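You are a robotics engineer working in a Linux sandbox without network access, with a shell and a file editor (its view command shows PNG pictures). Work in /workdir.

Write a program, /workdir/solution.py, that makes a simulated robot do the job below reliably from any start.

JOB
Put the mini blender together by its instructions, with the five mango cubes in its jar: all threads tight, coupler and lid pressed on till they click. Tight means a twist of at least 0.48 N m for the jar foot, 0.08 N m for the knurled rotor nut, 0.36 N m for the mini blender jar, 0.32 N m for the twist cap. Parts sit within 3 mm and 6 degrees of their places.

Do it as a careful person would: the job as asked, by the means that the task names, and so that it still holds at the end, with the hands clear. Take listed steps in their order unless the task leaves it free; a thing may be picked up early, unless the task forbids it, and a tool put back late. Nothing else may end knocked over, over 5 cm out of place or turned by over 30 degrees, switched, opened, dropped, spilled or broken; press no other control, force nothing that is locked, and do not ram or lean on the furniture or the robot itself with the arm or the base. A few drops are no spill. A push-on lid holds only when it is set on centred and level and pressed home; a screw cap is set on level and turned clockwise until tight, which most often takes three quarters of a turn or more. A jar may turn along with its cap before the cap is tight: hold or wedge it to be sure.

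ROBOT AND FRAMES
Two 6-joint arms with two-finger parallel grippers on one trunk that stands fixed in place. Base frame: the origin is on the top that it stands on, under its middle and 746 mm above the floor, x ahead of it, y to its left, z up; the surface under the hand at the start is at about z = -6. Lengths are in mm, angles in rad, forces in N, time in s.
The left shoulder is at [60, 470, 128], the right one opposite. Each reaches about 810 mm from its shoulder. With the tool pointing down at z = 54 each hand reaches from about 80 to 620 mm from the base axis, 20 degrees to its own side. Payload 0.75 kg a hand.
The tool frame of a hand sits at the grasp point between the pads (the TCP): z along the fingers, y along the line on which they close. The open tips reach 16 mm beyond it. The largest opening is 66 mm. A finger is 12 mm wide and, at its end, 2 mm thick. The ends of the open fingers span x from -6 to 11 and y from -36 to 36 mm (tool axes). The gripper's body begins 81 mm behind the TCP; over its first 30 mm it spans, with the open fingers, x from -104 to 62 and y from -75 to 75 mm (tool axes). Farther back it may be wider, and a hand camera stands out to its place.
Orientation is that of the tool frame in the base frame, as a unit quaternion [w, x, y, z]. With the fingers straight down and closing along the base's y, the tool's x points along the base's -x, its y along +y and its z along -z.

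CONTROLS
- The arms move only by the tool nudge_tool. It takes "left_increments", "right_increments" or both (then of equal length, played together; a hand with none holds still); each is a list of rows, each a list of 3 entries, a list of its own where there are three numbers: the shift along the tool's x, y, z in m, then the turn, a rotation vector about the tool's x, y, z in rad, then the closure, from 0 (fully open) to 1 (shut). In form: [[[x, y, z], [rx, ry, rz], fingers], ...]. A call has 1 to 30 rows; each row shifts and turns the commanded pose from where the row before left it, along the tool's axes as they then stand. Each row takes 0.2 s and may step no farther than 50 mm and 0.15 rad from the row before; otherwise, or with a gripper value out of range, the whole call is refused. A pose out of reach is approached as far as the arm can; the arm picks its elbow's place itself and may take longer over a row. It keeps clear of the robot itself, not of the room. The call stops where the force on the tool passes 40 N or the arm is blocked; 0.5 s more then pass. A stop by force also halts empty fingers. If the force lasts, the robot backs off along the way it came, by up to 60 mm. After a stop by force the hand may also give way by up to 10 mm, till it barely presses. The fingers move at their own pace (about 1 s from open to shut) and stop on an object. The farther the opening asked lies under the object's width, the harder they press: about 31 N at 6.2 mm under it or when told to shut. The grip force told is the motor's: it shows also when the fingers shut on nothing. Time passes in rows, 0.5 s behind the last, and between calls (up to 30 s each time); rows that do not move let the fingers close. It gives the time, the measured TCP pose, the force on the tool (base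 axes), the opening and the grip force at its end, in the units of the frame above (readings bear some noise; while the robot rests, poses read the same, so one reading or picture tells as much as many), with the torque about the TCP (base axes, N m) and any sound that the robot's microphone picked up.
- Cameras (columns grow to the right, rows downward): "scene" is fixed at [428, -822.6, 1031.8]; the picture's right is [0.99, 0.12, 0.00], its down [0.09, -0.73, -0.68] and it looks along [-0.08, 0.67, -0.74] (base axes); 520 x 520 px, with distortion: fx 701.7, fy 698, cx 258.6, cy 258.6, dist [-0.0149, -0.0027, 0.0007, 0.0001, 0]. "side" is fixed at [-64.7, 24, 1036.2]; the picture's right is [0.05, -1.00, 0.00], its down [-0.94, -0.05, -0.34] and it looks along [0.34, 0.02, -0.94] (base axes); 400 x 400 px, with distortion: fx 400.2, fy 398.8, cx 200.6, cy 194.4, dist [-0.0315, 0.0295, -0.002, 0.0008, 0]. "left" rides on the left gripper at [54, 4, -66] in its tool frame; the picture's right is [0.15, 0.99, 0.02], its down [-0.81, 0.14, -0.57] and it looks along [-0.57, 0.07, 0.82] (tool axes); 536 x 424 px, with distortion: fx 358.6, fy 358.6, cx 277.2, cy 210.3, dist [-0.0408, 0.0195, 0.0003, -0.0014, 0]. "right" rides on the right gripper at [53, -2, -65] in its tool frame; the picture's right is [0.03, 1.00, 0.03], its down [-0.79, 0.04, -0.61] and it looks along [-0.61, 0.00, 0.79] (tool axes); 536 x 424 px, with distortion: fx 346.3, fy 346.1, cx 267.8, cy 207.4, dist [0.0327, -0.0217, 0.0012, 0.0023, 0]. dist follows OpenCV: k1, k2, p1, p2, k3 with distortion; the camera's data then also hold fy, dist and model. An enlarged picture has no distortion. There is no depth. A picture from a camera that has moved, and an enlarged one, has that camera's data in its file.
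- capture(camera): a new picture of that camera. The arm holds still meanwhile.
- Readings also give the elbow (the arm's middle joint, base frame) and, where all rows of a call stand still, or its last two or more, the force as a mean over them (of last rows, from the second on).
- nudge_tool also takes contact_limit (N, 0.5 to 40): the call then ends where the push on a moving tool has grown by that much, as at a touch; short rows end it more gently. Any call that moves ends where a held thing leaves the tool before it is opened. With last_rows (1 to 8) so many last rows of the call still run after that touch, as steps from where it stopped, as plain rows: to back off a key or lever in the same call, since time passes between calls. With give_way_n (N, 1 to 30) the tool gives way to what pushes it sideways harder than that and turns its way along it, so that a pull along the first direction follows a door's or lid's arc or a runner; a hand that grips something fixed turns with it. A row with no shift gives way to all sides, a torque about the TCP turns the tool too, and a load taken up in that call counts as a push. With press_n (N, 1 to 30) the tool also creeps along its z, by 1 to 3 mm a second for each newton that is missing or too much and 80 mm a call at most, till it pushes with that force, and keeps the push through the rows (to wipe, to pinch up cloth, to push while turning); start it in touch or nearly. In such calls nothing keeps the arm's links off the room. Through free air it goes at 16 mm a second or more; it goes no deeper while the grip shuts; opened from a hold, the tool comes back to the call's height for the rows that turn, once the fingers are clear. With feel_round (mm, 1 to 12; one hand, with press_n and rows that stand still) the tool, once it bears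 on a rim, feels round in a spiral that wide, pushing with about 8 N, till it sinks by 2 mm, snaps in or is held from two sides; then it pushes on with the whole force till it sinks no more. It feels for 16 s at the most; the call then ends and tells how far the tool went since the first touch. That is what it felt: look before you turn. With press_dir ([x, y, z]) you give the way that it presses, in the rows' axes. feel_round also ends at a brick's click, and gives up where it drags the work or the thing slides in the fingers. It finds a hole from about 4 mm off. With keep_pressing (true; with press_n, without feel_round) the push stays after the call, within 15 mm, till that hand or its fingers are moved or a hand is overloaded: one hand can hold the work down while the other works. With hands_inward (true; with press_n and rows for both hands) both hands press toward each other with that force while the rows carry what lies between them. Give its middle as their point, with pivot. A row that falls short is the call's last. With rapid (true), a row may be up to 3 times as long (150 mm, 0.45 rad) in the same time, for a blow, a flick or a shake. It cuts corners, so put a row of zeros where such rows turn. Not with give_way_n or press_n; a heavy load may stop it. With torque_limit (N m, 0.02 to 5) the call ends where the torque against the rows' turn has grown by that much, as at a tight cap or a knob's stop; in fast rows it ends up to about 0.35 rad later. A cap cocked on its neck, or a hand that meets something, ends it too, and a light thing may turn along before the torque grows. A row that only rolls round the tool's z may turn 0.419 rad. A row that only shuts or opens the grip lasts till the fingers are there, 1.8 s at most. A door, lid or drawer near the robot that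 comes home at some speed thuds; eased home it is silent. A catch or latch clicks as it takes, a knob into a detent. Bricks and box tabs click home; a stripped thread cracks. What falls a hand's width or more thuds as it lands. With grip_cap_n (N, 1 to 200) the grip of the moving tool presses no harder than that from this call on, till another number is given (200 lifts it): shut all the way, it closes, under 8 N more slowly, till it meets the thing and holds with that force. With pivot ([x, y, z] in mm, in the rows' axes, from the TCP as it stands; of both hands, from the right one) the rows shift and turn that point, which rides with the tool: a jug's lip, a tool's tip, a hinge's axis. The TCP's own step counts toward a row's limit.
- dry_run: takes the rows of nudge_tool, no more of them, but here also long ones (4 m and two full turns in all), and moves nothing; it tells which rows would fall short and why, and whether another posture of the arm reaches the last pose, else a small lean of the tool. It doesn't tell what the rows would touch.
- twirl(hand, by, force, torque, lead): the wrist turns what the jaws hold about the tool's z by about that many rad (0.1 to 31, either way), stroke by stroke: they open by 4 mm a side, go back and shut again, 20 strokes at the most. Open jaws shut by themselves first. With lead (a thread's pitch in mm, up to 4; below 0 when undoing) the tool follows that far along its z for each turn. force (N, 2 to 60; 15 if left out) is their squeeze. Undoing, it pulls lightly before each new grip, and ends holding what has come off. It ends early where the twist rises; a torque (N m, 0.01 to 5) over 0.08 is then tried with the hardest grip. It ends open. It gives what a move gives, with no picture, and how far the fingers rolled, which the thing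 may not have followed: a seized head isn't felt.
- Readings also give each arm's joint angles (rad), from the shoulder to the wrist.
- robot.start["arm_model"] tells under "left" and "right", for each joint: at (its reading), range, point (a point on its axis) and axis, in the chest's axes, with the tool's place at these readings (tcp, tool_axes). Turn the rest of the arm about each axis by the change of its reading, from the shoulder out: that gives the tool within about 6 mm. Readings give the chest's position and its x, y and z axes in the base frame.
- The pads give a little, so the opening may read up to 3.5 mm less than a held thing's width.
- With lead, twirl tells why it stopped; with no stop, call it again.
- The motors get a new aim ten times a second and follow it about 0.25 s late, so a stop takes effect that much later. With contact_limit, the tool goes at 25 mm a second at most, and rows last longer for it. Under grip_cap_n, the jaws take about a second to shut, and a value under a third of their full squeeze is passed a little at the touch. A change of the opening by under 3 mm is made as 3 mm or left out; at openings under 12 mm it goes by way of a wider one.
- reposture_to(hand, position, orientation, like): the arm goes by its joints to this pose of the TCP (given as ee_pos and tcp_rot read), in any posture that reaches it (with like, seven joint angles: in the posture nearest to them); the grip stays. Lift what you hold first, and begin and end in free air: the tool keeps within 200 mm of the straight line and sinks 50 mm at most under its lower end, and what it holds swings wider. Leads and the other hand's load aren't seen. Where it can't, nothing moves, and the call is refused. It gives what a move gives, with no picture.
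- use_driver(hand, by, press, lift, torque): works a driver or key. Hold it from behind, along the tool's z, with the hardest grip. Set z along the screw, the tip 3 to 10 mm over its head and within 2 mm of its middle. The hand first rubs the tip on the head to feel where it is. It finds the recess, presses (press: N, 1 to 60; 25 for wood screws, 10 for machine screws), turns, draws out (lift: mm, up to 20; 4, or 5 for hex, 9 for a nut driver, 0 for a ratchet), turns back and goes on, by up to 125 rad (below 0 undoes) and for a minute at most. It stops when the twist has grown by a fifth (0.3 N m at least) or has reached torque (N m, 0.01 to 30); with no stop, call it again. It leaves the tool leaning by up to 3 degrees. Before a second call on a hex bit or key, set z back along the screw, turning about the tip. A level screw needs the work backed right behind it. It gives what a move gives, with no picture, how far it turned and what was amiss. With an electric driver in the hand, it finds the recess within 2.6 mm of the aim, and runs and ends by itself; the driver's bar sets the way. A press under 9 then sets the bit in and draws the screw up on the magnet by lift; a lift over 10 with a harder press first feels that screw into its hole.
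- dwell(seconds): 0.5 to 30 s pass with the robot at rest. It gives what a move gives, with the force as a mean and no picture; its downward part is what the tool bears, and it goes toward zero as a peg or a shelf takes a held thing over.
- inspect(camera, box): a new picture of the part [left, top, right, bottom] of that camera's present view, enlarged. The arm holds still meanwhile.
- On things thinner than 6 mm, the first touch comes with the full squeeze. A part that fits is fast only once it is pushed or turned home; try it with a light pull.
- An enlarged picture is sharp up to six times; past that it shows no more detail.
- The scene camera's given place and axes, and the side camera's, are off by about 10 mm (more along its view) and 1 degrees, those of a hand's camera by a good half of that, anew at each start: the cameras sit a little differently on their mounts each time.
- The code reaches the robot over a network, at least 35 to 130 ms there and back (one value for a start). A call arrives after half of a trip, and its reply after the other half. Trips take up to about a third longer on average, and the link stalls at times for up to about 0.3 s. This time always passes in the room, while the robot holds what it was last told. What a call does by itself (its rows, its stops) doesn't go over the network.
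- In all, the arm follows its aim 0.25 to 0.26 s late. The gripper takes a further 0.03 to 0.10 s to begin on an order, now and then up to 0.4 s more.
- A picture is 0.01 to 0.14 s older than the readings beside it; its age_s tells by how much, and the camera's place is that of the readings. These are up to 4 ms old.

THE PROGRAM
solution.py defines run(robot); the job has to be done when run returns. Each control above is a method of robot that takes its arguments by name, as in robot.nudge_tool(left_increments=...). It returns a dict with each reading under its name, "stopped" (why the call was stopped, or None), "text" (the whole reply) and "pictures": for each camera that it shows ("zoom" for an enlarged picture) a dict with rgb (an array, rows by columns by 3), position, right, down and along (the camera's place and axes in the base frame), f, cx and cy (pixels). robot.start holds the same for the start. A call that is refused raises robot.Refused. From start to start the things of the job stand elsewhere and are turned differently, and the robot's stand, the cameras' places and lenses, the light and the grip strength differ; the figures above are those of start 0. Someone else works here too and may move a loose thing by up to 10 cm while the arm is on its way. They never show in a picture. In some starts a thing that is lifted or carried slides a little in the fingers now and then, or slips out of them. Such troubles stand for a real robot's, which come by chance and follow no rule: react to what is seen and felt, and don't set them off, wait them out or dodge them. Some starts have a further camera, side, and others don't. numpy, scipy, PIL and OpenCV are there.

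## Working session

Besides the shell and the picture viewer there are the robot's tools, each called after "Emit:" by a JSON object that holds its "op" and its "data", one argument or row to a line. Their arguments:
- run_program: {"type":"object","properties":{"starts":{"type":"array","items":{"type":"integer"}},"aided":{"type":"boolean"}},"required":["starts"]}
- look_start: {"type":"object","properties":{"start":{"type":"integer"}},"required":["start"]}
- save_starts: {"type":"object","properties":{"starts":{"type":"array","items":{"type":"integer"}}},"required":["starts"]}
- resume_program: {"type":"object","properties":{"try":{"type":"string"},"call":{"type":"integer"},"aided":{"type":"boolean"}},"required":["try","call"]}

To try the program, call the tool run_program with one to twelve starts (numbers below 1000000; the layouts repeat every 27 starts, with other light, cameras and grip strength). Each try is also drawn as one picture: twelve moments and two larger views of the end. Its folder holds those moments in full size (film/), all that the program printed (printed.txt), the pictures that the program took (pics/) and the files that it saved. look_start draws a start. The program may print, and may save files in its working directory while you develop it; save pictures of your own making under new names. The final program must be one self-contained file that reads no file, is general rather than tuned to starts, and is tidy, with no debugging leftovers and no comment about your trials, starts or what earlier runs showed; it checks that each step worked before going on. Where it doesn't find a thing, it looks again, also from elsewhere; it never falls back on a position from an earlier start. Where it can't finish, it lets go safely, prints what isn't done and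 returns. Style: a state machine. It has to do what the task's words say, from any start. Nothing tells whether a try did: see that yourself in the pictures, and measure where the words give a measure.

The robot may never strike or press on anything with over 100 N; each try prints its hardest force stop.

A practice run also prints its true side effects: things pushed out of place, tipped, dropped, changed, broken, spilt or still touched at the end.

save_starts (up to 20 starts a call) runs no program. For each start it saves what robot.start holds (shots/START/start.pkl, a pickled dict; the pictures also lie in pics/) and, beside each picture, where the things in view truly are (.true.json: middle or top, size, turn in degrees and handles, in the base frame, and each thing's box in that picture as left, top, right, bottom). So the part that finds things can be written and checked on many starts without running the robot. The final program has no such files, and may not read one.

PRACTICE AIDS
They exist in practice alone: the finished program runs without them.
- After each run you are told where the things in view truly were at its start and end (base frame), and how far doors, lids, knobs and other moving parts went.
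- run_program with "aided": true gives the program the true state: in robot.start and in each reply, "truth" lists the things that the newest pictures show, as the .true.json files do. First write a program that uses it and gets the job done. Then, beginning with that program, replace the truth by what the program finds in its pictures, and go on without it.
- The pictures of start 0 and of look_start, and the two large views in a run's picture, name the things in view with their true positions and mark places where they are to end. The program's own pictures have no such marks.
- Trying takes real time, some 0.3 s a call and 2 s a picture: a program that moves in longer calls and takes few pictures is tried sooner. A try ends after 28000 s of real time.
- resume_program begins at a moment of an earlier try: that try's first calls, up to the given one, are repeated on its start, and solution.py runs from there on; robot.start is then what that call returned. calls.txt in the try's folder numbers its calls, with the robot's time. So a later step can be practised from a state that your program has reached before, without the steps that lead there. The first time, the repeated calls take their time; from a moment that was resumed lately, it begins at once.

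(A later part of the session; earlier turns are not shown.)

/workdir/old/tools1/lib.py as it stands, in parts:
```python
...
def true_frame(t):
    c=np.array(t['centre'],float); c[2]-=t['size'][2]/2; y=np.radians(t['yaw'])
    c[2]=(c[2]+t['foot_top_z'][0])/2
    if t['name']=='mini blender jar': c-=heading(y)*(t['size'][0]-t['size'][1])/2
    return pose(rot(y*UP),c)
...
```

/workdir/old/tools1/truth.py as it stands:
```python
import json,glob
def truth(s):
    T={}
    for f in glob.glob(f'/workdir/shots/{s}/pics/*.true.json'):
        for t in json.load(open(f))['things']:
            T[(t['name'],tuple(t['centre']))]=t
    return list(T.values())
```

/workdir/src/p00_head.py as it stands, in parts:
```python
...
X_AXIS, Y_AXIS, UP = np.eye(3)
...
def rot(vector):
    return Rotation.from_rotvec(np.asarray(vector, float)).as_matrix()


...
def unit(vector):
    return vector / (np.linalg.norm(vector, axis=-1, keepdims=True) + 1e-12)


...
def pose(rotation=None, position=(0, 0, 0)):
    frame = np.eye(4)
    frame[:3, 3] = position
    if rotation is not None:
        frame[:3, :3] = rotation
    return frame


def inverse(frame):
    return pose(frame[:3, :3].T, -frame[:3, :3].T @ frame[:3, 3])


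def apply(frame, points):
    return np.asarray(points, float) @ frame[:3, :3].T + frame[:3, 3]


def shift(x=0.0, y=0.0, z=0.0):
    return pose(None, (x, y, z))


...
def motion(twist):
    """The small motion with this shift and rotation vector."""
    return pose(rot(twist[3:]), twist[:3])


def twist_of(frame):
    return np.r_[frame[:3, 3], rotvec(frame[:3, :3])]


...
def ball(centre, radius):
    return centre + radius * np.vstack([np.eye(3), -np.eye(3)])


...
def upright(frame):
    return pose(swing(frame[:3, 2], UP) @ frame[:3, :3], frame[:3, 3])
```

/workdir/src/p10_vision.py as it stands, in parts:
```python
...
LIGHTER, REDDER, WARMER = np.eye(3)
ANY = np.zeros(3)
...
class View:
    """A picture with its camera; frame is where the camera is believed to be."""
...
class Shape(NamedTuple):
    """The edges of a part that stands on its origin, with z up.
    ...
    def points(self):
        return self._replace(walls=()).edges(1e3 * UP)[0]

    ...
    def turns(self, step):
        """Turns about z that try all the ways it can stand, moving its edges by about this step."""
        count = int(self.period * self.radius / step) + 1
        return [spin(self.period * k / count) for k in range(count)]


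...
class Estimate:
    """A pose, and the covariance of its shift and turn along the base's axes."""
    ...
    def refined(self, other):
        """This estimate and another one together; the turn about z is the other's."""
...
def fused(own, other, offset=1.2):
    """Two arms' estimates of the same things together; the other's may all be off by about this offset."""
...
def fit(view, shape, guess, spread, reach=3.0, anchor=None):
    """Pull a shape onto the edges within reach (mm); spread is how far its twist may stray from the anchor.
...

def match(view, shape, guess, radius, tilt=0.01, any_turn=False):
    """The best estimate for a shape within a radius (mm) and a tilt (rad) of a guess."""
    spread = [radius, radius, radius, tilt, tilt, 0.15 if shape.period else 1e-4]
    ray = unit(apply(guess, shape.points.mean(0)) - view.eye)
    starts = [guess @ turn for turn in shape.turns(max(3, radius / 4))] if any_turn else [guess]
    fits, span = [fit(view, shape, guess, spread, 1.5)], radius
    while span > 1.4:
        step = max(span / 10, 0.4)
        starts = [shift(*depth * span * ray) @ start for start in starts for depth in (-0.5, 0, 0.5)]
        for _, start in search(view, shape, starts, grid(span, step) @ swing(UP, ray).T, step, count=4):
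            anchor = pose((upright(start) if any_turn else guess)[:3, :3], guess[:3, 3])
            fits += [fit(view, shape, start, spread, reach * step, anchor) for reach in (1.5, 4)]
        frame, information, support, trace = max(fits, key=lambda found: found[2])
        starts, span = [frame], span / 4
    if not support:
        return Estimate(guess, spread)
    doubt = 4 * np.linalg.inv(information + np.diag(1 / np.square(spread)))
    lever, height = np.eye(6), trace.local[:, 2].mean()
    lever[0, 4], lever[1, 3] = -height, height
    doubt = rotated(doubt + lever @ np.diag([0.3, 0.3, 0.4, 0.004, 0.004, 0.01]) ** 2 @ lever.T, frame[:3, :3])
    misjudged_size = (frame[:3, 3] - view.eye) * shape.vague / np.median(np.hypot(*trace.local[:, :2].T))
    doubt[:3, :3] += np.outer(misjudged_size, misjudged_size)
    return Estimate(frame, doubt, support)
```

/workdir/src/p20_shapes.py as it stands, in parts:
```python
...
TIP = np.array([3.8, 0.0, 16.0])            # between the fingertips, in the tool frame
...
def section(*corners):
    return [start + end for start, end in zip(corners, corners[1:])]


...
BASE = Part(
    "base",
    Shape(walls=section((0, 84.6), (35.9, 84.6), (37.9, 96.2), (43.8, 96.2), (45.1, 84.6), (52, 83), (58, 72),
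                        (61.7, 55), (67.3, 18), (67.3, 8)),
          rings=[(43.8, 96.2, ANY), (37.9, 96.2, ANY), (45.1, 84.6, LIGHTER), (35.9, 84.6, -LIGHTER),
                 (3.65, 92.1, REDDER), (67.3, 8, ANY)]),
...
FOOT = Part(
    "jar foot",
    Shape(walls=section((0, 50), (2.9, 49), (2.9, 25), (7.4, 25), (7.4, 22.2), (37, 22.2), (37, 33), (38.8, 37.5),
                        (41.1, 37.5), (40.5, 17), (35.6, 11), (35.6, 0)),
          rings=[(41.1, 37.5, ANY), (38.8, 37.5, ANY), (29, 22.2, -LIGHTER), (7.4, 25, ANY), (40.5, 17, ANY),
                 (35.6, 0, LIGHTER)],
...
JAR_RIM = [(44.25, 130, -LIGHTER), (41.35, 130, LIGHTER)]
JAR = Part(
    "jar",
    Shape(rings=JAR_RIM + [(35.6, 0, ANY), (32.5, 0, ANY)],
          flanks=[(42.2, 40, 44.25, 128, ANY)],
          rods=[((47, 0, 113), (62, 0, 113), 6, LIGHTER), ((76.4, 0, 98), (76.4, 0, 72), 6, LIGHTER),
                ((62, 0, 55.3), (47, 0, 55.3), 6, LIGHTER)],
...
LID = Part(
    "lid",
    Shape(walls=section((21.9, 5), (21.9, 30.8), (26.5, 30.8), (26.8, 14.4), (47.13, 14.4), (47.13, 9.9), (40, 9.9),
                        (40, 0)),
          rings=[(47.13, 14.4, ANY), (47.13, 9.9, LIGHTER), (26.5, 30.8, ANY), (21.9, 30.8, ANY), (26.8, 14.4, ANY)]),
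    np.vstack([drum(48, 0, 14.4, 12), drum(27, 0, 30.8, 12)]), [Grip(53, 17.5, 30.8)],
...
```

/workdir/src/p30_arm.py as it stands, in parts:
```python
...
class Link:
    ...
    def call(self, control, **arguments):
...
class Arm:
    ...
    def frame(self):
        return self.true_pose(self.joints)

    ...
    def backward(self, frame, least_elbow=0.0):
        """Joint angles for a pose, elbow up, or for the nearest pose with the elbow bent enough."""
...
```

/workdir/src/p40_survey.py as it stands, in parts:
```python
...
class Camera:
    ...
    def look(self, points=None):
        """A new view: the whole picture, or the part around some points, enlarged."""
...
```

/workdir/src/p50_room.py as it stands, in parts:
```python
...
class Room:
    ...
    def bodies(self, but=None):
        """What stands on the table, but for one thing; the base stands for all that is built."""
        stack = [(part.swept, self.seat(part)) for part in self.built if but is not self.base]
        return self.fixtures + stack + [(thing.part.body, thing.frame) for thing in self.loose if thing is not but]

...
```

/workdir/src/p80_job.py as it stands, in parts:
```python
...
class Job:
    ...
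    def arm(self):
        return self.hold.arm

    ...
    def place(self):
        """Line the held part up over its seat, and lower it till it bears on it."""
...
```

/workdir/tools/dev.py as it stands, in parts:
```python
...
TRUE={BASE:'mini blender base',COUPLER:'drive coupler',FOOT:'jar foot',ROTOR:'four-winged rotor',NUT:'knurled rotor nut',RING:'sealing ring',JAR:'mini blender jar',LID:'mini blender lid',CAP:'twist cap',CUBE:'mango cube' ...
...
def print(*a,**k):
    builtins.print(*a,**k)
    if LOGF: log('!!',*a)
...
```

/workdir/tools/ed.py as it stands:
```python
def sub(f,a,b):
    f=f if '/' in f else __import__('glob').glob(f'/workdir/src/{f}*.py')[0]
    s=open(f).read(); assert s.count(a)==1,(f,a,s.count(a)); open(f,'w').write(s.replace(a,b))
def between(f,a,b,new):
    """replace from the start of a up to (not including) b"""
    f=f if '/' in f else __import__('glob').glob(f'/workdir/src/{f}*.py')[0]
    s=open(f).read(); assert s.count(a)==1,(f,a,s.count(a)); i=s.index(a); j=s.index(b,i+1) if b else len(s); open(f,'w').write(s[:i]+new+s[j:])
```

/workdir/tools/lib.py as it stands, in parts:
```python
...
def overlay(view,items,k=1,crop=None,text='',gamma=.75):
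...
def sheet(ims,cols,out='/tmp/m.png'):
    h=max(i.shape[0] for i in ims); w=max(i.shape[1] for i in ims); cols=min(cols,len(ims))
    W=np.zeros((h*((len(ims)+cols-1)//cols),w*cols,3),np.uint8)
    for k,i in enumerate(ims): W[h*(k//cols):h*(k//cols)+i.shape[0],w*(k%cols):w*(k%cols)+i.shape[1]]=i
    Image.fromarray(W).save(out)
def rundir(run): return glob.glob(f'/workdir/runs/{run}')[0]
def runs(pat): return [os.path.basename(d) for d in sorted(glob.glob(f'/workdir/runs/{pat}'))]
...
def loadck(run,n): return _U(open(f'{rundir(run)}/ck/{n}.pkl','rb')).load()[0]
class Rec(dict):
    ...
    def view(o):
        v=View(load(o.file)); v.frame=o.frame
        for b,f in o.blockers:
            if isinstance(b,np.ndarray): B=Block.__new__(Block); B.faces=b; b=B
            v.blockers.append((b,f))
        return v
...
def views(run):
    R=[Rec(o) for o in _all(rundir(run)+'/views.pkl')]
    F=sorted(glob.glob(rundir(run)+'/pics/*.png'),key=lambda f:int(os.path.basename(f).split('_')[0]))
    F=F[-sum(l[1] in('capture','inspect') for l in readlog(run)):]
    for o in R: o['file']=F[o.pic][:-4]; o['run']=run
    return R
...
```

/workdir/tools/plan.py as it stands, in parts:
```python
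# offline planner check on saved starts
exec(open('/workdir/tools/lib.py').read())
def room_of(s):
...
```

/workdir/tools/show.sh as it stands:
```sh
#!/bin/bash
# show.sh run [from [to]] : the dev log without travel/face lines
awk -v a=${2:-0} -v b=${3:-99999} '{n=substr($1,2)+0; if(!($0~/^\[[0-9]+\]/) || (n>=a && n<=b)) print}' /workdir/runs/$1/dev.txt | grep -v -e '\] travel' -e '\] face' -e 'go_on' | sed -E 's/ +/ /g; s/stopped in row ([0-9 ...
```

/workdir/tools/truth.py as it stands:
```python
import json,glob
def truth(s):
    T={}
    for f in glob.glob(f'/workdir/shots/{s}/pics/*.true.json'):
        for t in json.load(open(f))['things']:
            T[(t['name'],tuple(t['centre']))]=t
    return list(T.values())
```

View /tmp/m.png

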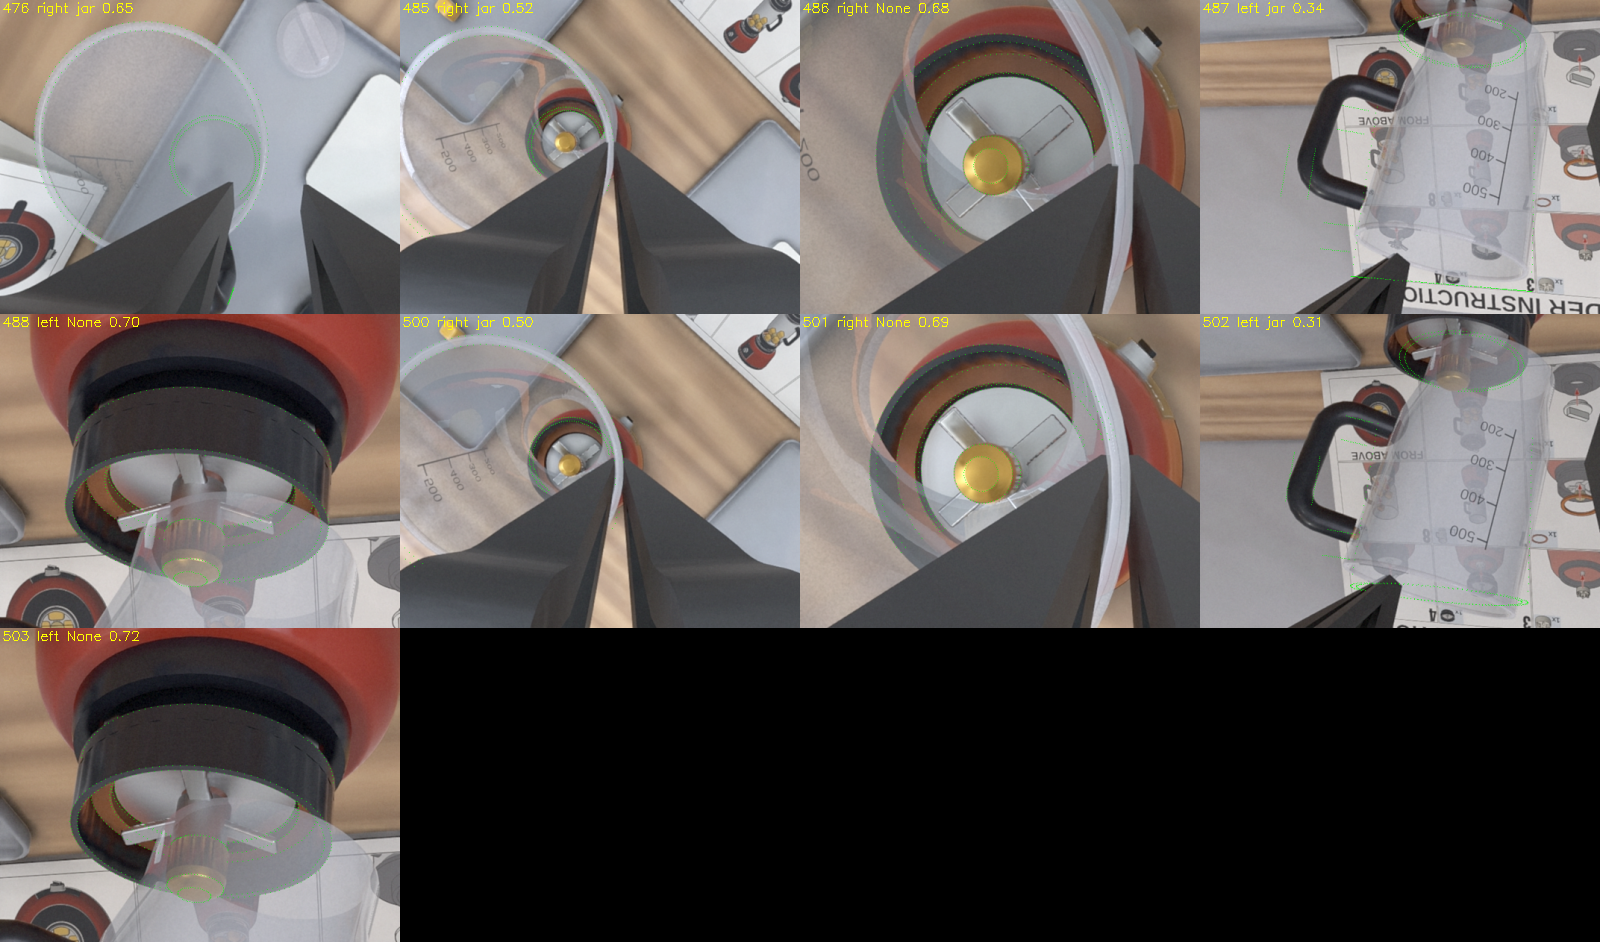

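```bash
cd /workdir && for r in runs/05[01]_*; do echo -n "$r: "; grep -A6 ":place sim" $r/dev.txt | grep -E "measure" | awk '!s[$3 $4]++' | sed -E 's/.*measure ([a-z ]+) rel .*moved (\[[^]]*\]).*TRUE.* tilt ([0-9]+) base.*/\1\2t\3/' | tr -s ' ' | tr '\n' ';' ; echo; done | cut -c1-420; tools/show.sh 051_start17 270 303 | cut -c1-250
```

```text
runs/050_start0: 
runs/051_start0: coupler[ 1.2 1.5 -1.3]t0;jar foot[-0. -0.5 0.5]t0;rotor[ 0.6 0.3 -0.2]t0;rotor nut[ 0.5 0.3 -0.2]t1;sealing ring[-0.2 0.6 0.8]t0;jar[-2.7 -0.7 -1.9]t2;lid[ 0.1 0. -0.1]t0;twist cap[-0.7 -0.6 -0.4]t1;
runs/051_start1: coupler[ 0.8 1.2 -0.6]t0;jar foot[ 0.1 -0.6 -0.3]t0;rotor[ 0.2 1.4 -1.4]t0;rotor nut[ 0.7 -0.7 0.8]t1;sealing ring[ 0. -0.1 0.4]t0;jar[-0.4 -2.2 -5.8]t10;[511] >> nudge_tool stopped in row 2 (right hand): the force on the tool passed its limit at 40 N (the readings are from after the stop); the commanded pose is now the measured one ;[703] !! jar, place: stopped in row 2 (right hand): the force on th
runs/051_start11: coupler[-0.5 0.4 -1. ]t1;jar foot[-0.8 -0.3 0. ]t0;rotor[0.2 0.7 0.4]t1;rotor nut[ 0.5 -0. -1.7]t1;sealing ring[-0. 0.5 0. ]t0;jar[ 1.1 -0.9 -1.2]t3;lid[-0.4 1. -0.9]t0;
runs/051_start15: coupler[ 0.1 1. -0.5]t0;jar foot[ 0.6 -0.1 -0.1]t0;rotor[ 0. 0.2 -0.9]t1;rotor nut[-0.3 0.5 -0.9]t0;sealing ring[0.6 1.8 0.3]t0;jar[-0.6 -3.6 -2.8]t2;lid[ 0.3 0.4 -0.7]t0;twist cap[-0.3 0.9 0.4]t0;
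runs/051_start17: coupler[ 1.1 1.2 -1.2]t0;jar foot[-0.4 -0.6 0.3]t1;rotor[-0. -0.2 -0.1]t0;rotor nut[-0.1 -0.4 -0.3]t1;sealing ring[-0.4 -0.2 -0.4]t0;jar[ 0.2 -0.8 -0. ]t1;lid[0.2 0.8 0.2]t1;
runs/051_start2: coupler[-0.2 -0.2 -0.2]t0;jar foot[ 0. 0. -0.]t27;
runs/051_start21: coupler[ 1.1 1.4 -1.5]t1;jar foot[-0.3 -0.3 -0.3]t0;rotor[-0.1 -0.3 -0.3]t1;rotor nut[-0.7 1.2 -0. ]t1;sealing ring[-0.4 0.3 -0.1]t1;jar[ 0.4 -2. -0.9]t1;lid[ 0.1 0.3 -0.5]t1;twist cap[-0.3 1.7 0.9]t0;
runs/051_start23: coupler[ 0.7 0.2 -0.2]t0;jar foot[-0.7 0.3 -0.2]t1;rotor[-0.1 0.7 -0.4]t0;rotor nut[-0.1 -0. 0. ]t1;sealing ring[ 0.3 1. -0.2]t1;jar[-0.7 -0.8 -1.4]t1;
runs/051_start4: coupler[ 0.5 1. -0.9]t1;jar foot[0. 0.4 0.4]t1;rotor[ 0.1 -0. 0.2]t1;rotor nut[-0.2 -0.5 0.8]t1;sealing ring[0.5 1.4 0.3]t0;jar[-0.5 -0.4 0.1]t0;lid[-0.4 0.3 -0. ]t0;twist cap[ 0. -1.4 1.1]t0;
runs/051_start5: coupler[-0.3 -0.5 -0.7]t0;jar foot[-0.1 -0.8 -0.5]t0;rotor[0.2 0.5 0. ]t0;rotor nut[-0.1 0.6 -0.3]t0;sealing ring[0.1 1.4 0.1]t0;jar[ 3.8 0.9 -1. ]t1;lid[ 0.1 0.4 -0.3]t0;
runs/051_start8: coupler[-0.1 1.3 -0.7]t1;jar foot[-0.3 -0.1 0.2]t1;rotor[-1.3 -5.2 1.2]t1;rotor nut[-0. -0.2 -0.8]t0;sealing ring[-0.3 1.1 0. ]t1;jar[-3. -1.7 -1.6]t2;
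runs/051_start9: coupler[-0.4 0.3 -0.5]t0;jar foot[ 0.5 0.2 -0.1]t0;rotor[-0.1 0.3 -0.4]t1;rotor nut[-0. -0.2 -1.8]t1;sealing ring[0. 0.5 1.6]t0;jar[-1.2 -4.4 -3.4]t2;lid[ 0.1 0.4 -0.1]t1;twist cap[-0.5 0.4 -0.1]t0;
[278] gripped 17.7 17.9 [0.2 0.1 0.4] [0.1 0.4 1.3]
[279] == rotor nut:place sim 490s
[285] measure rotor nut rel [-1.2 -2.7 22.6] tilt [-0.4 1.5] | moved [-0.1 -0.4 -0.3] own [-0.2 1.4 -0.6](0.97) [-0 0.1 -0](0.83) other [1.1 -7.9 -1.7](0.76) [0.4 -2.1 1.1](0.82) TRUE [-1 -2 22.1] yaw -80 tilt 1 base yaw 66 tilt 0 [348, 79]
[295] measure rotor nut rel [0.2 -0 12.2] tilt [0.4 -0.2] | moved [0.1 0.1 0.1] own [-0.1 1.8 -0.7](0.92) [0 0.1 -0.1](0.84) other [1.2 -8.6 -2.3](0.73) [0.2 -2.4 1](0.81) TRUE [1 0 12.1] yaw -79 tilt 1 base yaw 66 tilt 0 [348, 79]
[296] lower 6.3 reached 7.0 [-2.3 0.5] TRUE [3 0 7.1]
[297] lower 1.3 reached 7.0 [-2.6 -0.7] TRUE [3 1 7.1]
[301] measure rotor nut rel [2.8 0.6 7.1] tilt [-0.6 0.7] | moved [-0 -0.5 0] own [-0.1 1.8 -0.7](0.95) [-0 0.1 -0.1](0.79) other [1.2 -7.6 -1.8](0.74) [0.4 -2.1 1.1](0.80) TRUE [3 1 7.1] yaw -80 tilt 0 base yaw 66 tilt 0 [348, 79]
[301] !! rotor nut, place: it does not go in
[301] == rotor nut:recover sim 514s
```

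```bash
cd /workdir && cat > /tmp/e1.py <<'E'
exec(open('/workdir/tools/lib.py').read())
ims=[]
for r in ['051_start5','051_start11','051_start17','051_start0']:
    V=[o for o in views(r) if o.part is LID and o.state=='place'][:8]
    for o in V[4:]:
        im=overlay(o.view,[(o.sh,o.found.frame)]); im=cv2.resize(im,None,fx=400/im.shape[1],fy=400/im.shape[1],interpolation=cv2.INTER_AREA)
        cv2.putText(im,f"{r} {o.n} {o.hand} {getattr(o.kind,'name',o.kind)} {o.found.support:.2f}",(2,12),0,.45,(255,0,0)); ims.append(im)
sheet(ims,4)
E
python3 /tmp/e1.py
```

```text
(no output)
```

View /tmp/m.png

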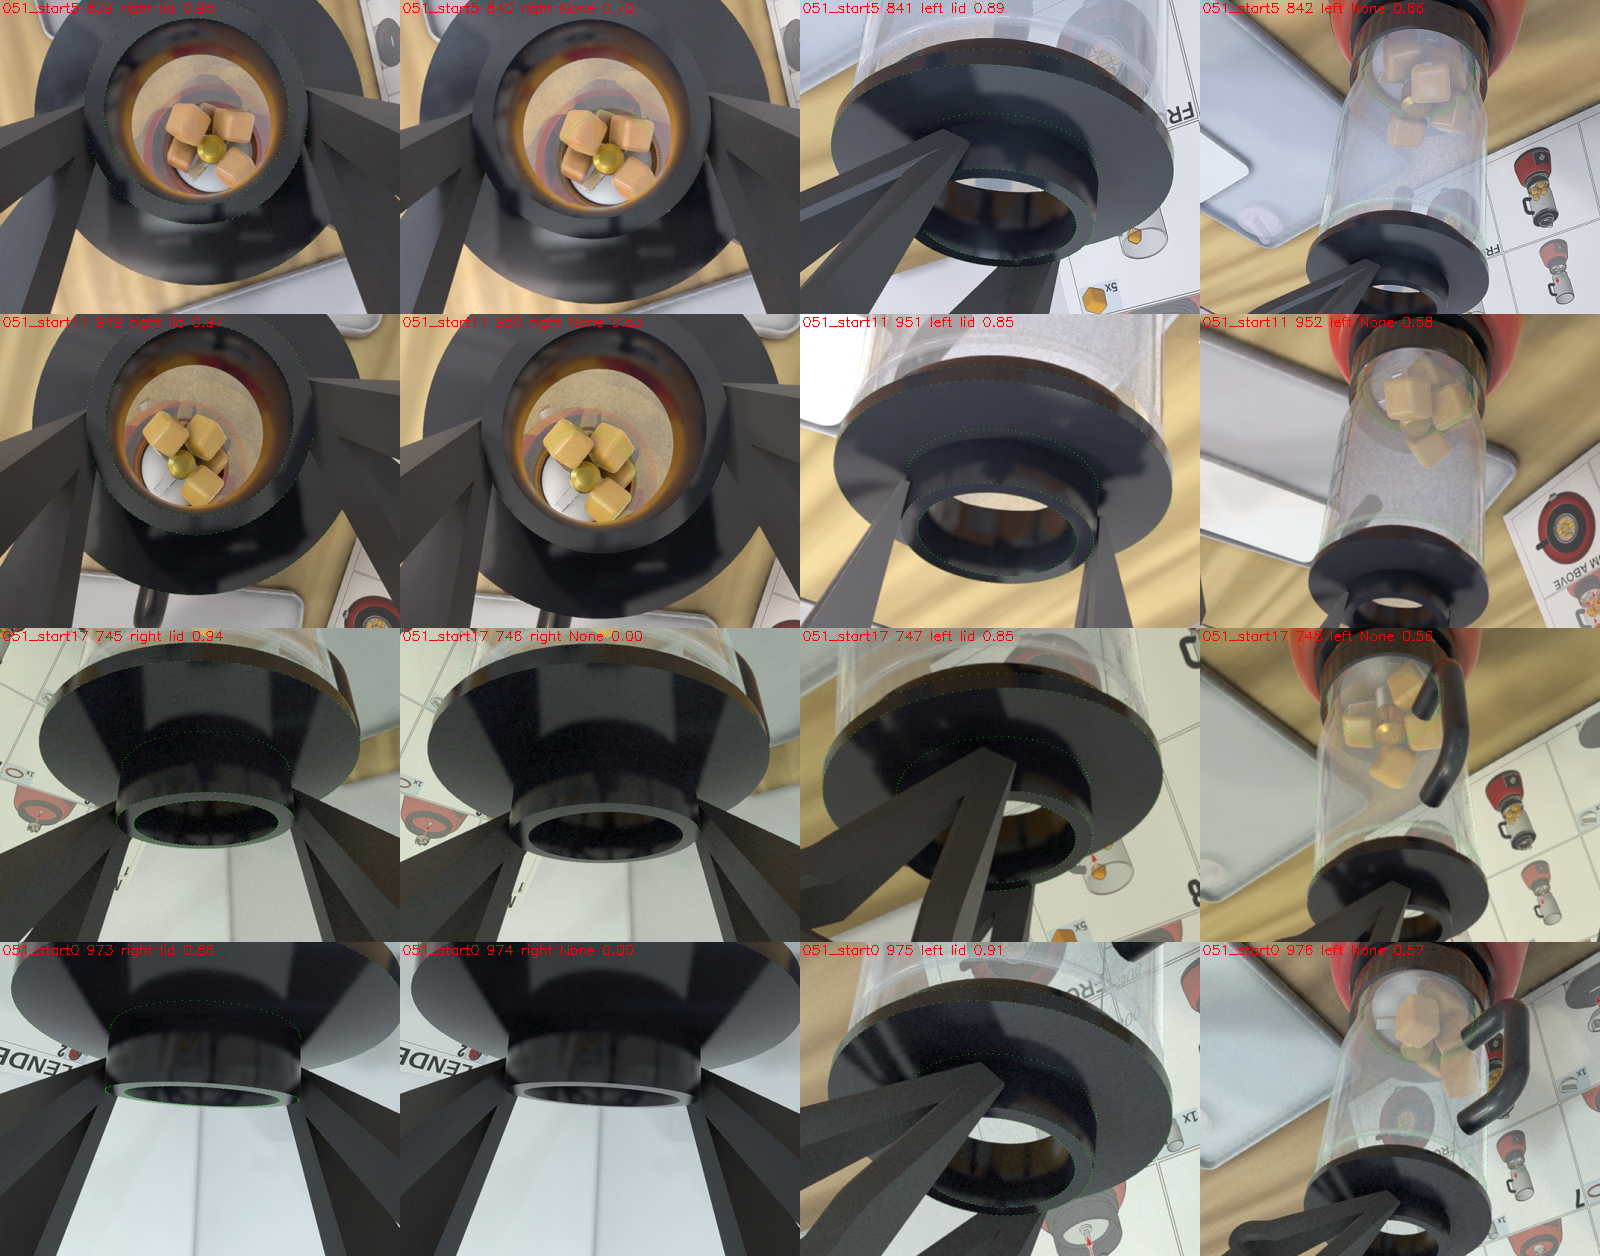

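```bash
cd /workdir && cat > /tmp/e2.py <<'E'
exec(open('/workdir/tools/lib.py').read())
def lift(parts,kind,seated): return [(r0,z0+p.seat-seated.seat,r1,z1+p.seat-seated.seat,*rest) for p in parts for r0,z0,r1,z1,*rest in getattr(p.shape,kind)]
def mk(v,built,scale,seated=LID):
    walls=lift(built,'walls',seated)+[(a,b+JAR.seat-seated.seat,c,d+JAR.seat-seated.seat) for a,b,c,d in section((0,50),(41,50),(41,30),(39.5,11.4))]
    R=[(r,z+JAR.seat,l) for r,z,l in JAR_RIM]+[(41.1,37.5+87,ANY),(40.5,17+87,ANY)]
    F=[(42.2,40+JAR.seat,44.25,128+JAR.seat,ANY)]
    if v>=1: F+=[(40.5,17+87,41.1,37.5+87,LIGHTER)]
    if v>=2: R+=[(43.8,96.2,ANY),(45.1,84.6,LIGHTER)]
    if v>=3: F=F[1:]+[(42.2+2.05*k/3,40+JAR.seat+88*k/3,42.2+2.05*(k+1)/3,40+JAR.seat+88*(k+1)/3,ANY) for k in range(3)]
    return Shape(walls,[(r,z-seated.seat,l) for r,z,l in R],[(a,b-seated.seat,c,d-seated.seat,l) for a,b,c,d,l in F],scale=scale,enough=.35)
ims=[]
for r in runs('051*'):
    V=views(r); Q=[V[i:i+4] for i in range(len(V)-3) if V[i].part is LID and [o.kind for o in V[i:i+4]]==[LID,None,LID,None] and V[i].state in('place','check')]
    if not Q: continue
    ck=sorted(int(os.path.basename(f)[:-4]) for f in glob.glob(rundir(r)+'/ck/*.pkl'))[2]; z0=loadck(r,ck).room.base.place[2]
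    for q in Q[:4]:
        o=q[3]; v=o.view
        T=(true_frame(o.truth[TRUE[LID]])-true_frame(o.truth[TRUE[BASE]]))[:3,3]-LID.seat*o.scale*UP
        out=f'{r[4:]:8}{o.n} {o.state} h{T[2]:3.0f}'
        for k in (-1,0,1,2,3):
            g=o.guess.copy(); g[2,3]=z0+LID.seat*o.scale
            f=o.found if k<0 else match(v,mk(k,o.built,o.scale),g,*o.args)
            prior=Estimate(g,[4,4,1.2,.006,.006,.1])
            p,s=fused([Estimate(q[0].guess,[2,2,2,.05,.05,.1]).refined(q[0].found),prior],[q[2].found,f])
            out+=f' |{f.support:.2f} {str((p.place-s.place-T).round(1)):17}'
            if k==3 and q is Q[1]: ims.append(overlay(v,[(mk(k,o.built,o.scale),f.frame)],k=2,crop=500))
        print(out)
sheet(ims,4)
E
python3 /tmp/e2.py
```

```text
start0  961 place h 27 |0.55 [-1.1  1.5  1.3]  |0.58 [-0.9  1.3  1.1]  |0.56 [-0.9  1.2  1.2]  |0.59 [-0.9  1.2  1.1]  |0.60 [-0.9  1.   0.9] 
start0  974 place h 12 |0.00 [-4.2 -2.1 11.1]  |0.00 [-4.2 -2.1 11.1]  |0.00 [-4.2 -2.1 11.1]  |0.00 [-4.2 -2.1 11.1]  |0.00 [-4.2 -2.1 11.1] 
start0  976 place h 12 |0.57 [-0.5  1.   1.4]  |0.57 [-0.4  0.8  1.2]  |0.57 [-0.3  0.7  1.1]  |0.58 [-0.3  0.6  0.9]  |0.60 [-0.5  1.   1.5] 
start0  981 place h  1 |0.00 [0.2 0.5 8.4]     |0.00 [0.2 0.5 8.3]     |0.00 [0.2 0.5 8.3]     |0.00 [0.2 0.5 8.3]     |0.00 [0.2 0.5 8.3]    
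start11 943 place h 26 |0.58 [ 0.7 -0.9  0.7]  |0.61 [ 0.4 -0.3  1. ]  |0.54 [-0.2  1.5  1.3]  |0.63 [ 0.4 -0.3  1. ]  |0.66 [ 0.4 -0.4  0.9] 
start11 950 place h 10 |0.63 [-0.1 -2.1  9. ]  |0.00 [-0.9 -4.8 13.7]  |0.00 [-0.9 -4.8 13.7]  |0.00 [-0.9 -4.8 13.7]  |0.00 [-0.9 -4.8 13.7] 
start11 952 place h 10 |0.58 [ 0.5 -0.4  0.7]  |0.63 [ 0.1  0.3 -1.5]  |0.57 [0.1 1.5 0.6]     |0.64 [0.2 0.1 0.8]     |0.64 [-0.1  1.8  0.9] 
start11 957 place h  1 |0.61 [ 0.3 -1.1  5.2]  |0.41 [ 7.5 -2.8  0.7]  |0.41 [ 7.5 -2.8  0.7]  |0.39 [ 7.7 -2.7  1. ]  |0.39 [ 7.7 -2.7  1. ] 
start15 794 place h 27 |0.58 [ 0.7  0.1 -0.4]  |0.69 [ 0.4  0.5 -0.1]  |0.66 [0.3 0.6 0. ]     |0.68 [ 0.4  0.5 -0. ]  |0.70 [0.3 0.7 0.2]    
start15 801 place h 16 |0.73 [1.7 1.  6.3]     |0.00 [ 3.4 -0.6  8. ]  |0.00 [ 3.4 -0.6  8. ]  |0.00 [ 3.4 -0.6  8. ]  |0.00 [ 3.4 -0.6  8. ] 
start15 803 place h 16 |0.56 [ 1.5 -0.7 -0.7]  |0.65 [ 0.9 -0.1 -0.2]  |0.61 [ 0.8 -0.  -0. ]  |0.68 [ 1.  -0.2 -0.2]  |0.70 [ 0.9 -0.1 -0. ] 
start15 808 place h  2 |0.76 [1.3 1.8 7.9]     |0.33 [ 4.  10.1  2.8]  |0.33 [ 4.  10.1  2.8]  |0.40 [ 5.6 14.6  8. ]  |0.40 [ 5.6 14.6  8. ] 
start17 741 place h 25 |0.54 [-0.4  0.2  2.7]  |0.58 [-0.8  0.4  2.5]  |0.58 [-0.7  0.1  2.2]  |0.59 [-0.5 -0.   2. ]  |0.60 [-0.8  0.3  2.4] 
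start17 746 place h 10 |0.00 [-1.8 -2.5 13. ]  |0.00 [-1.8 -2.5 13. ]  |0.00 [-1.8 -2.5 13. ]  |0.00 [-1.8 -2.5 13. ]  |0.00 [-1.8 -2.5 13. ] 
start17 748 place h 10 |0.56 [-1.3  1.9  3.2]  |0.58 [-0.4  0.7  2. ]  |0.57 [-0.4  0.7  2.1]  |0.60 [-0.2  0.5  1.8]  |0.61 [-0.2  0.6  1.9] 
start17 761 place h  9 |0.00 [-5.1  1.9  1.3]  |0.00 [-5.1  1.9  1.3]  |0.00 [-5.1  1.9  1.3]  |0.00 [-5.1  1.9  1.3]  |0.00 [-5.1  1.9  1.3] 
start21 961 place h 26 |0.56 [-1.5  0.   1.9]  |0.60 [-0.3 -0.5  0.7]  |0.57 [-0.3 -0.5  0.7]  |0.60 [-0.4 -0.3  0.8]  |0.62 [-0.3 -0.5  0.6] 
start21 965 place h 13 |0.60 [-0.5 -1.6  8.7]  |0.00 [-2.1 -6.3 12.2]  |0.00 [-2.1 -6.3 12.2]  |0.00 [-2.1 -6.3 12.2]  |0.00 [-2.1 -6.3 12.2] 
start21 967 place h 13 |0.56 [ 0.  -0.7  0.8]  |0.63 [-0.3 -0.3  1. ]  |0.58 [-1.4  0.3  2.3]  |0.65 [-0.4 -0.2  1.2]  |0.66 [-0.1 -0.5  0.7] 
start21 972 place h  1 |0.63 [ 0.1 -0.3  8. ]  |0.00 [ 2.  -1.8 10.8]  |0.00 [ 2.  -1.8 10.8]  |0.00 [ 2.  -1.8 10.8]  |0.00 [ 2.  -1.8 10.8] 
start4  788 place h 26 |0.47 [ 0.7 -0.2  1.6]  |0.53 [ 0.7 -0.9  0.1]  |0.49 [ 0.7 -0.8  0.2]  |0.56 [0.3 0.1 1. ]     |0.59 [0.3 0.2 1.2]    
start4  793 place h 11 |0.00 [ 0.4 -4.9 11.4]  |0.00 [ 0.4 -4.9 11.4]  |0.00 [ 0.4 -4.9 11.4]  |0.00 [ 0.4 -4.9 11.4]  |0.00 [ 0.4 -4.9 11.4] 
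start4  795 place h 11 |0.51 [ 0.4 -0.6  1. ]  |0.68 [-0.4  0.4 -1.6]  |0.58 [-0.4  0.4 -1.5]  |0.61 [ 0.2 -0.3  0.5]  |0.64 [ 0.1 -0.2  0.7] 
start4  800 place h  1 |0.00 [ 0.3 -2.5  7.3]  |0.44 [ 8.1  0.1 -0.7]  |0.38 [ 5.2 -2.9 -2.6]  |0.00 [ 0.3 -2.5  7.3]  |0.00 [ 0.3 -2.5  7.3] 
start5  836 place h 31 |0.64 [-0.9  0.4 -0. ]  |0.63 [-0.7  0.4 -0.3]  |0.62 [-0.7  1.3  0.3]  |0.65 [-0.7  0.4 -0.2]  |0.67 [-0.4  0.3 -0.5] 
start5  840 place h 12 |0.70 [0.1 0.1 9.3]     |0.00 [ 2.6  0.4 14.6]  |0.00 [ 2.6  0.4 14.6]  |0.00 [ 2.6  0.4 14.6]  |0.00 [ 2.6  0.4 14.6] 
start5  842 place h 12 |0.66 [-0.5  0.5  0.3]  |0.64 [ 0.1  0.2 -0.5]  |0.62 [-0.6  0.5  0.3]  |0.67 [-0.3  0.4  0.1]  |0.70 [ 0.5  0.1 -0.7] 
start5  847 place h  2 |0.63 [-0.   0.5  5.4]  |0.00 [1.3 1.  7.9]     |0.00 [1.3 1.  7.9]     |0.00 [1.3 1.  7.9]     |0.00 [1.3 1.  7.9]    
start9  831 place h 36 |0.61 [-0.6 -0.3 -0.2]  |0.70 [-0.8 -0.  -0.1]  |0.68 [-0.8  0.1 -0. ]  |0.67 [-0.8  0.1 -0.1]  |0.73 [-0.8  0.  -0.1] 
start9  837 place h 13 |0.60 [ 1.4  2.2 15.6]  |0.00 [ 0.8 -2.  20.6]  |0.00 [ 0.8 -2.  20.6]  |0.00 [ 0.8 -2.  20.6]  |0.00 [ 0.8 -2.  20.6] 
start9  839 place h 13 |0.63 [-0.3  0.6  0.5]  |0.68 [-0.3  0.6  0.5]  |0.67 [-0.5  1.2  1.1]  |0.69 [-0.4  0.6  0.5]  |0.76 [-0.3  0.3  0.3] 
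start9  844 place h  1 |0.62 [-0.   0.7  7.8]  |0.45 [ 2.5 11.2  8. ]  |0.45 [ 2.5 11.2  8. ]  |0.58 [-1.8 -2.6 -9.6]  |0.58 [-1.8 -2.6 -9.6] 
```

View /tmp/m.png

```text
read_image /tmp/m.png failed: ret.returncode=1, ret.stderr=b'convert: the picture is 4288x1684 pixels; each side may be at most 4096\n'
```

```bash
cd /workdir && cp -r src old/src051 && python3 - <<'E'
exec(open('/workdir/tools/ed.py').read())
sub('p10','''def match(view, shape, guess, radius, tilt=0.01, any_turn=False):
    """The best estimate for a shape within a radius (mm) and a tilt (rad) of a guess."""
    spread = [radius, radius, radius, tilt, tilt, 0.15 if shape.period else 1e-4]
    ray = unit(apply(guess, shape.points.mean(0)) - view.eye)
    starts = [guess @ turn for turn in shape.turns(max(3, radius / 4))] if any_turn else [guess]
    fits, span = [fit(view, shape, guess, spread, 1.5)], radius
''','''def match(view, shape, guesses, radius, tilt=0.01):
    """The best estimate for a shape within a radius (mm) and a tilt (rad) of one of some guesses."""
    guess, spread = guesses[0], [radius, radius, radius, tilt, tilt, 0.15 if shape.period else 1e-4]
    ray = unit(apply(guess, shape.points.mean(0)) - view.eye)
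    fits, starts, span = [fit(view, shape, guess, spread, 1.5)], guesses, radius
''')
sub('p10','''            anchor = pose((upright(start) if any_turn else guess)[:3, :3], guess[:3, 3])
''','''            anchor = min(guesses, key=lambda other: np.abs(other - start)[:3, :3].sum())
''')
E
cat > /tmp/e3.py <<'E'
exec(open('/workdir/tools/lib.py').read())
import sys
ims=[]
for r,P,N in [('051_start1',JAR,3),('051_start2',FOOT,2)]+[(r,JAR,1) for r in runs('051*') if r!='051_start1']:
    V=views(r); Q=[V[i:i+4] for i in range(len(V)-3) if V[i].part is P and [o.kind for o in V[i:i+4]]==[P,None,P,None] and V[i].state=='place' and V[i+3].n==V[i].n+3]
    if not Q: continue
    ck=sorted(int(os.path.basename(f)[:-4]) for f in glob.glob(rundir(r)+'/ck/*.pkl'))[2]; job=loadck(r,ck)
    for q in Q[:N]:
        cam=[c for a,c in job.room.cameras.items() if a.name==q[0].hand][0]
        tool=q[0].frame@inverse(motion(cam.errors)@cam.mount); tip=apply(tool,TIP-6*UP)
        step=5/np.linalg.norm(apply(q[0].guess,P.body.skin)-tip,axis=1).max()
        G=[shift(*tip)@pose(rot(a*tool[:3,1]))@shift(*-tip)@q[0].guess for a in sorted(np.arange(-int(.5/step),int(.5/step)+1)*step,key=abs)]
        out=f'{r[4:]:8}{q[0].n} tilt {q[0].truth[TRUE[P]]["tilt"]} '
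        for o in (q[0],q[2]):
            v=o.view; t=time.time(); f=match(v,o.sh,G,12,.05); d=twist_of(inverse(tool@shift(*TIP))@f.frame@inverse(q[0].guess)@tool@shift(*TIP))
            out+=f' | {o.found.support:.2f}->{f.support:.2f} {d[:3].round(1)} {np.degrees(d[3:]).round(0)} {time.time()-t:.1f}s'
            if N>1: ims.append(cv2.resize(overlay(v,[(o.sh,f.frame)],k=2),(400,316),interpolation=cv2.INTER_AREA))
        print(out)
sheet(ims,4)
E
python3 /tmp/e3.py
```

```text
start1  485 tilt 10  | 0.52->0.55 [-2.  -0.3 12.1] [0. 3. 0.] 1.2s | 0.34->0.45 [ 0.2  0.9 15.5] [-0. 10. -1.] 1.4s
start1  500 tilt 11  | 0.50->0.50 [ 0.3  0.5 -3.3] [1. 2. 0.] 1.2s | 0.31->0.58 [-0.2 -1.1  4.6] [3. 9. 2.] 1.3s
start1  517 tilt 9  | 0.53->0.69 [-1.1  0.   6.4] [-1.  8. -0.] 1.1s | 0.31->0.60 [ 1.  -2.1  6.9] [-0.  8. -2.] 1.3s
start2  147 tilt 27  | 0.45->0.88 [-5.9  0.2  4.8] [ -0. -27.   0.] 0.8s | 0.46->0.74 [-7.5 -0.4  5. ] [ -0. -27.  -0.] 0.8s
start2  156 tilt 23  | 0.48->0.87 [-6.1  0.4  4.3] [ -0. -23.   0.] 0.8s | 0.47->0.70 [-8.2 -0.4  4.6] [ -0. -23.   0.] 0.8s
start0  648 tilt 2  | 0.62->0.66 [-0.2 -0.6 -0.7] [-1. -0.  4.] 1.2s | 0.52->0.52 [-4.5 -1.4 -2.4] [ 2.  1. -0.] 1.3s
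start11 683 tilt 3  | 0.61->0.63 [ 0.2  0.4 -1.2] [-1. -0. -0.] 0.9s | 0.48->0.51 [ 1.4  0.7 -0.5] [ 0.  2. -1.] 1.4s
start15 537 tilt 2  | 0.63->0.75 [0.7 0.1 1. ] [-2.  0. -2.] 1.3s | 0.59->0.59 [1.3 1.7 2.1] [-1.  0. -2.] 1.4s
start17 537 tilt 1  | 0.81->0.81 [ 0.   1.2 -0.5] [-0. -0.  1.] 1.2s | 0.58->0.59 [-0.5  1.  -2. ] [-1. -0.  1.] 1.3s
start21 647 tilt 1  | 0.80->0.80 [-1.3  1.  -0.5] [-1.  0. -0.] 1.2s | 0.56->0.56 [3.5 1.2 1. ] [ 2.  0. -4.] 1.4s
start23 645 tilt 1  | 0.85->0.86 [ 0.4 -0.2 -0.2] [ 0. -0.  0.] 1.1s | 0.54->0.52 [-4.   1.7 -2.8] [1. 1. 0.] 1.1s
start4  561 tilt 0  | 0.65->0.64 [ 0.4 -0.5 -0.3] [-0.  0.  1.] 1.2s | 0.52->0.52 [ 0.5  0.5 -2.1] [-0.  0.  0.] 1.3s
start5  583 tilt 1  | 0.80->0.81 [ 0.3  1.  -0. ] [-0.  2. -0.] 1.2s | 0.58->0.58 [ 0.7 -0.2  0.7] [-0.  2. -0.] 1.3s
start8  560 tilt 2  | 0.65->0.64 [-0.1  0.9  0.2] [-1.  0.  2.] 1.2s | 0.60->0.59 [-2.   1.4  0. ] [-1.  0.  4.] 1.3s
start9  519 tilt 2  | 0.67->0.57 [-0.5  0.4 -0.7] [0. 0. 0.] 1.2s | 0.66->0.66 [0.5 0.4 0.2] [-2. -0. -2.] 1.3s
```

View /tmp/m.png

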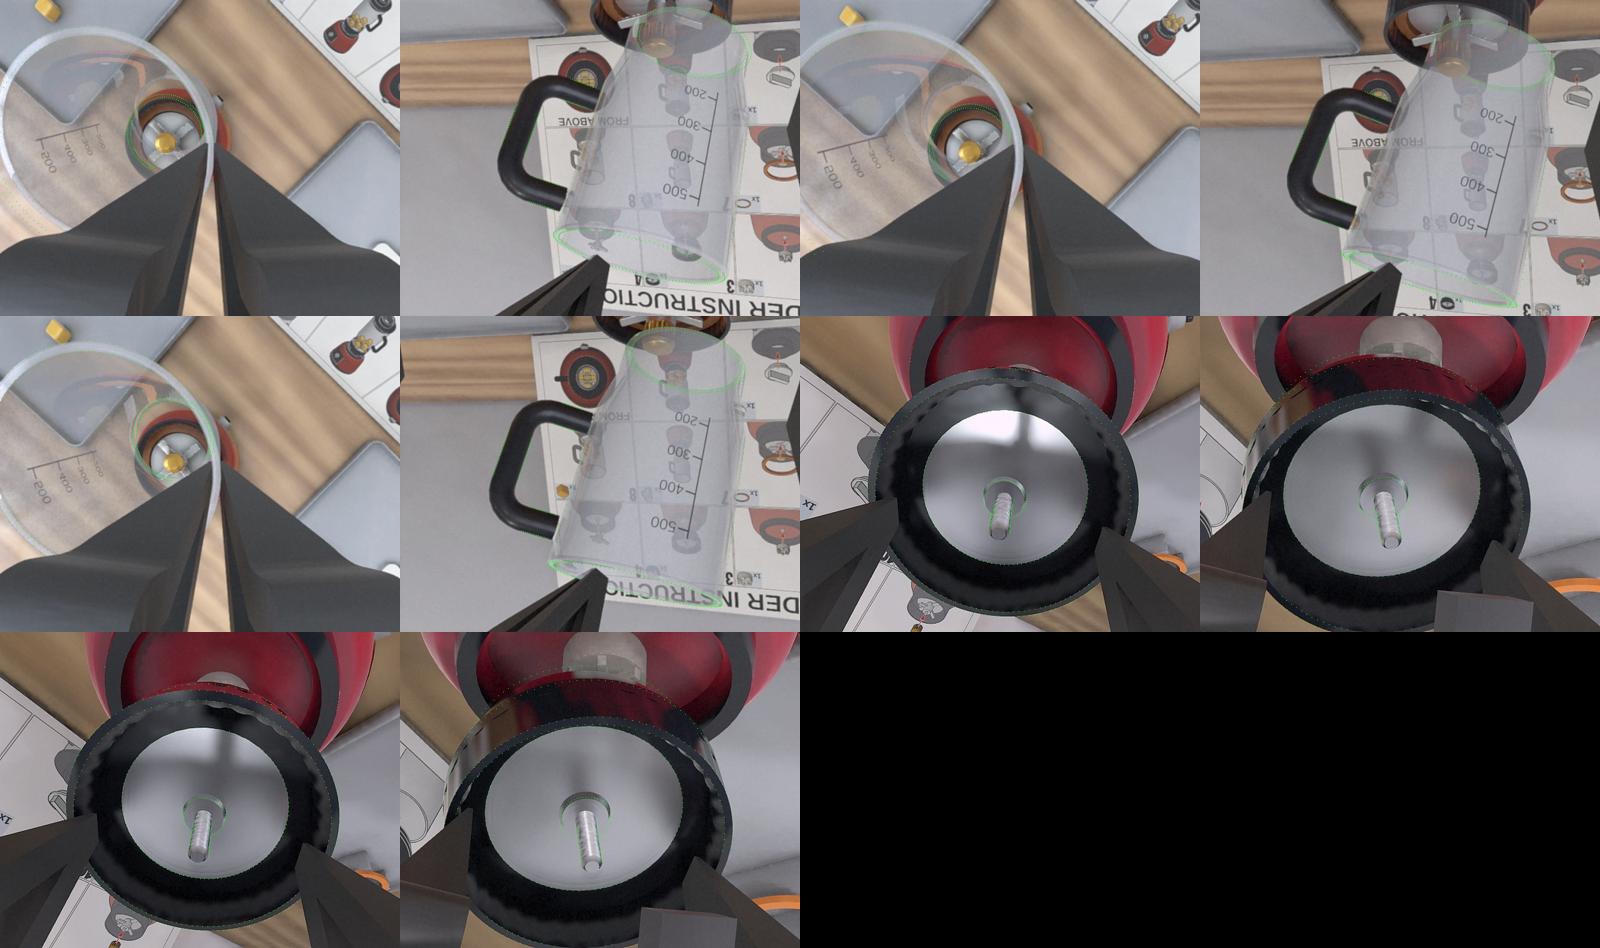

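```bash
cd /workdir && python3 - <<'E'
exec(open('/workdir/tools/ed.py').read())
# --- camera
between('p40','    def look(self, points=None):','    def box(self','''    def look(self, points=None, margin=0.0, behind=()):
        """A new view: the whole picture, or the part around some points, enlarged."""
        if points is None:
            picture = self.arm.link.call("capture", camera=self.arm.name)["pictures"][self.arm.name]
        else:
            box = self.box(np.vstack([points + way for way in ball(0, margin)]))
            picture = self.arm.link.call("inspect", camera=self.arm.name, box=box)["pictures"]["zoom"]
        view = View(picture)
        self.joints = self.arm.backward(view.frame @ inverse(self.given))
        view.frame = self.place(self.joints)
        view.blockers = [*self.arm.bodies()[:2], *self.other_arm.bodies(), *behind]
        return view

''')
E
cat tools/ed.py; sed -n 20,45p src/p40_survey.py
```

```text
def sub(f,a,b):
    f=f if '/' in f else __import__('glob').glob(f'/workdir/src/{f}*.py')[0]
    s=open(f).read(); assert s.count(a)==1,(f,a,s.count(a)); open(f,'w').write(s.replace(a,b))
def between(f,a,b,new):
    """replace from the start of a up to (not including) b"""
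    f=f if '/' in f else __import__('glob').glob(f'/workdir/src/{f}*.py')[0]
    s=open(f).read(); assert s.count(a)==1,(f,a,s.count(a)); i=s.index(a); j=s.index(b,i+1) if b else len(s); open(f,'w').write(s[:i]+new+s[j:])
        return self.lens.sees(points).mean()

    def look(self, points=None, margin=0.0, behind=()):
        """A new view: the whole picture, or the part around some points, enlarged."""
        if points is None:
            picture = self.arm.link.call("capture", camera=self.arm.name)["pictures"][self.arm.name]
        else:
            box = self.box(np.vstack([points + way for way in ball(0, margin)]))
            picture = self.arm.link.call("inspect", camera=self.arm.name, box=box)["pictures"]["zoom"]
        view = View(picture)
        self.joints = self.arm.backward(view.frame @ inverse(self.given))
        view.frame = self.place(self.joints)
        view.blockers = [*self.arm.bodies()[:2], *self.other_arm.bodies(), *behind]
        return view

    def box(self, points):
        self.lens.frame = self.place(self.arm.joints)
        size = self.lens.size
        pixels = np.clip(self.lens.pixels(points), 0, size)
        half = size / 2 * np.clip((np.ptp(pixels, axis=0) / size).max(), 1 / 6, 1)
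        middle = np.clip((pixels.min(0) + pixels.max(0)) / 2, half, size - half)
        return [int(round(edge)) for edge in np.r_[middle - half, middle + half]]

    def look_for(self, shape, guess, radius, tilt=0.01, any_turn=False, behind=()):
        """Where a shape is near a guess. If it is not seen there, the estimate has no support and tells nothing."""
        points = apply(guess, shape.points)
```

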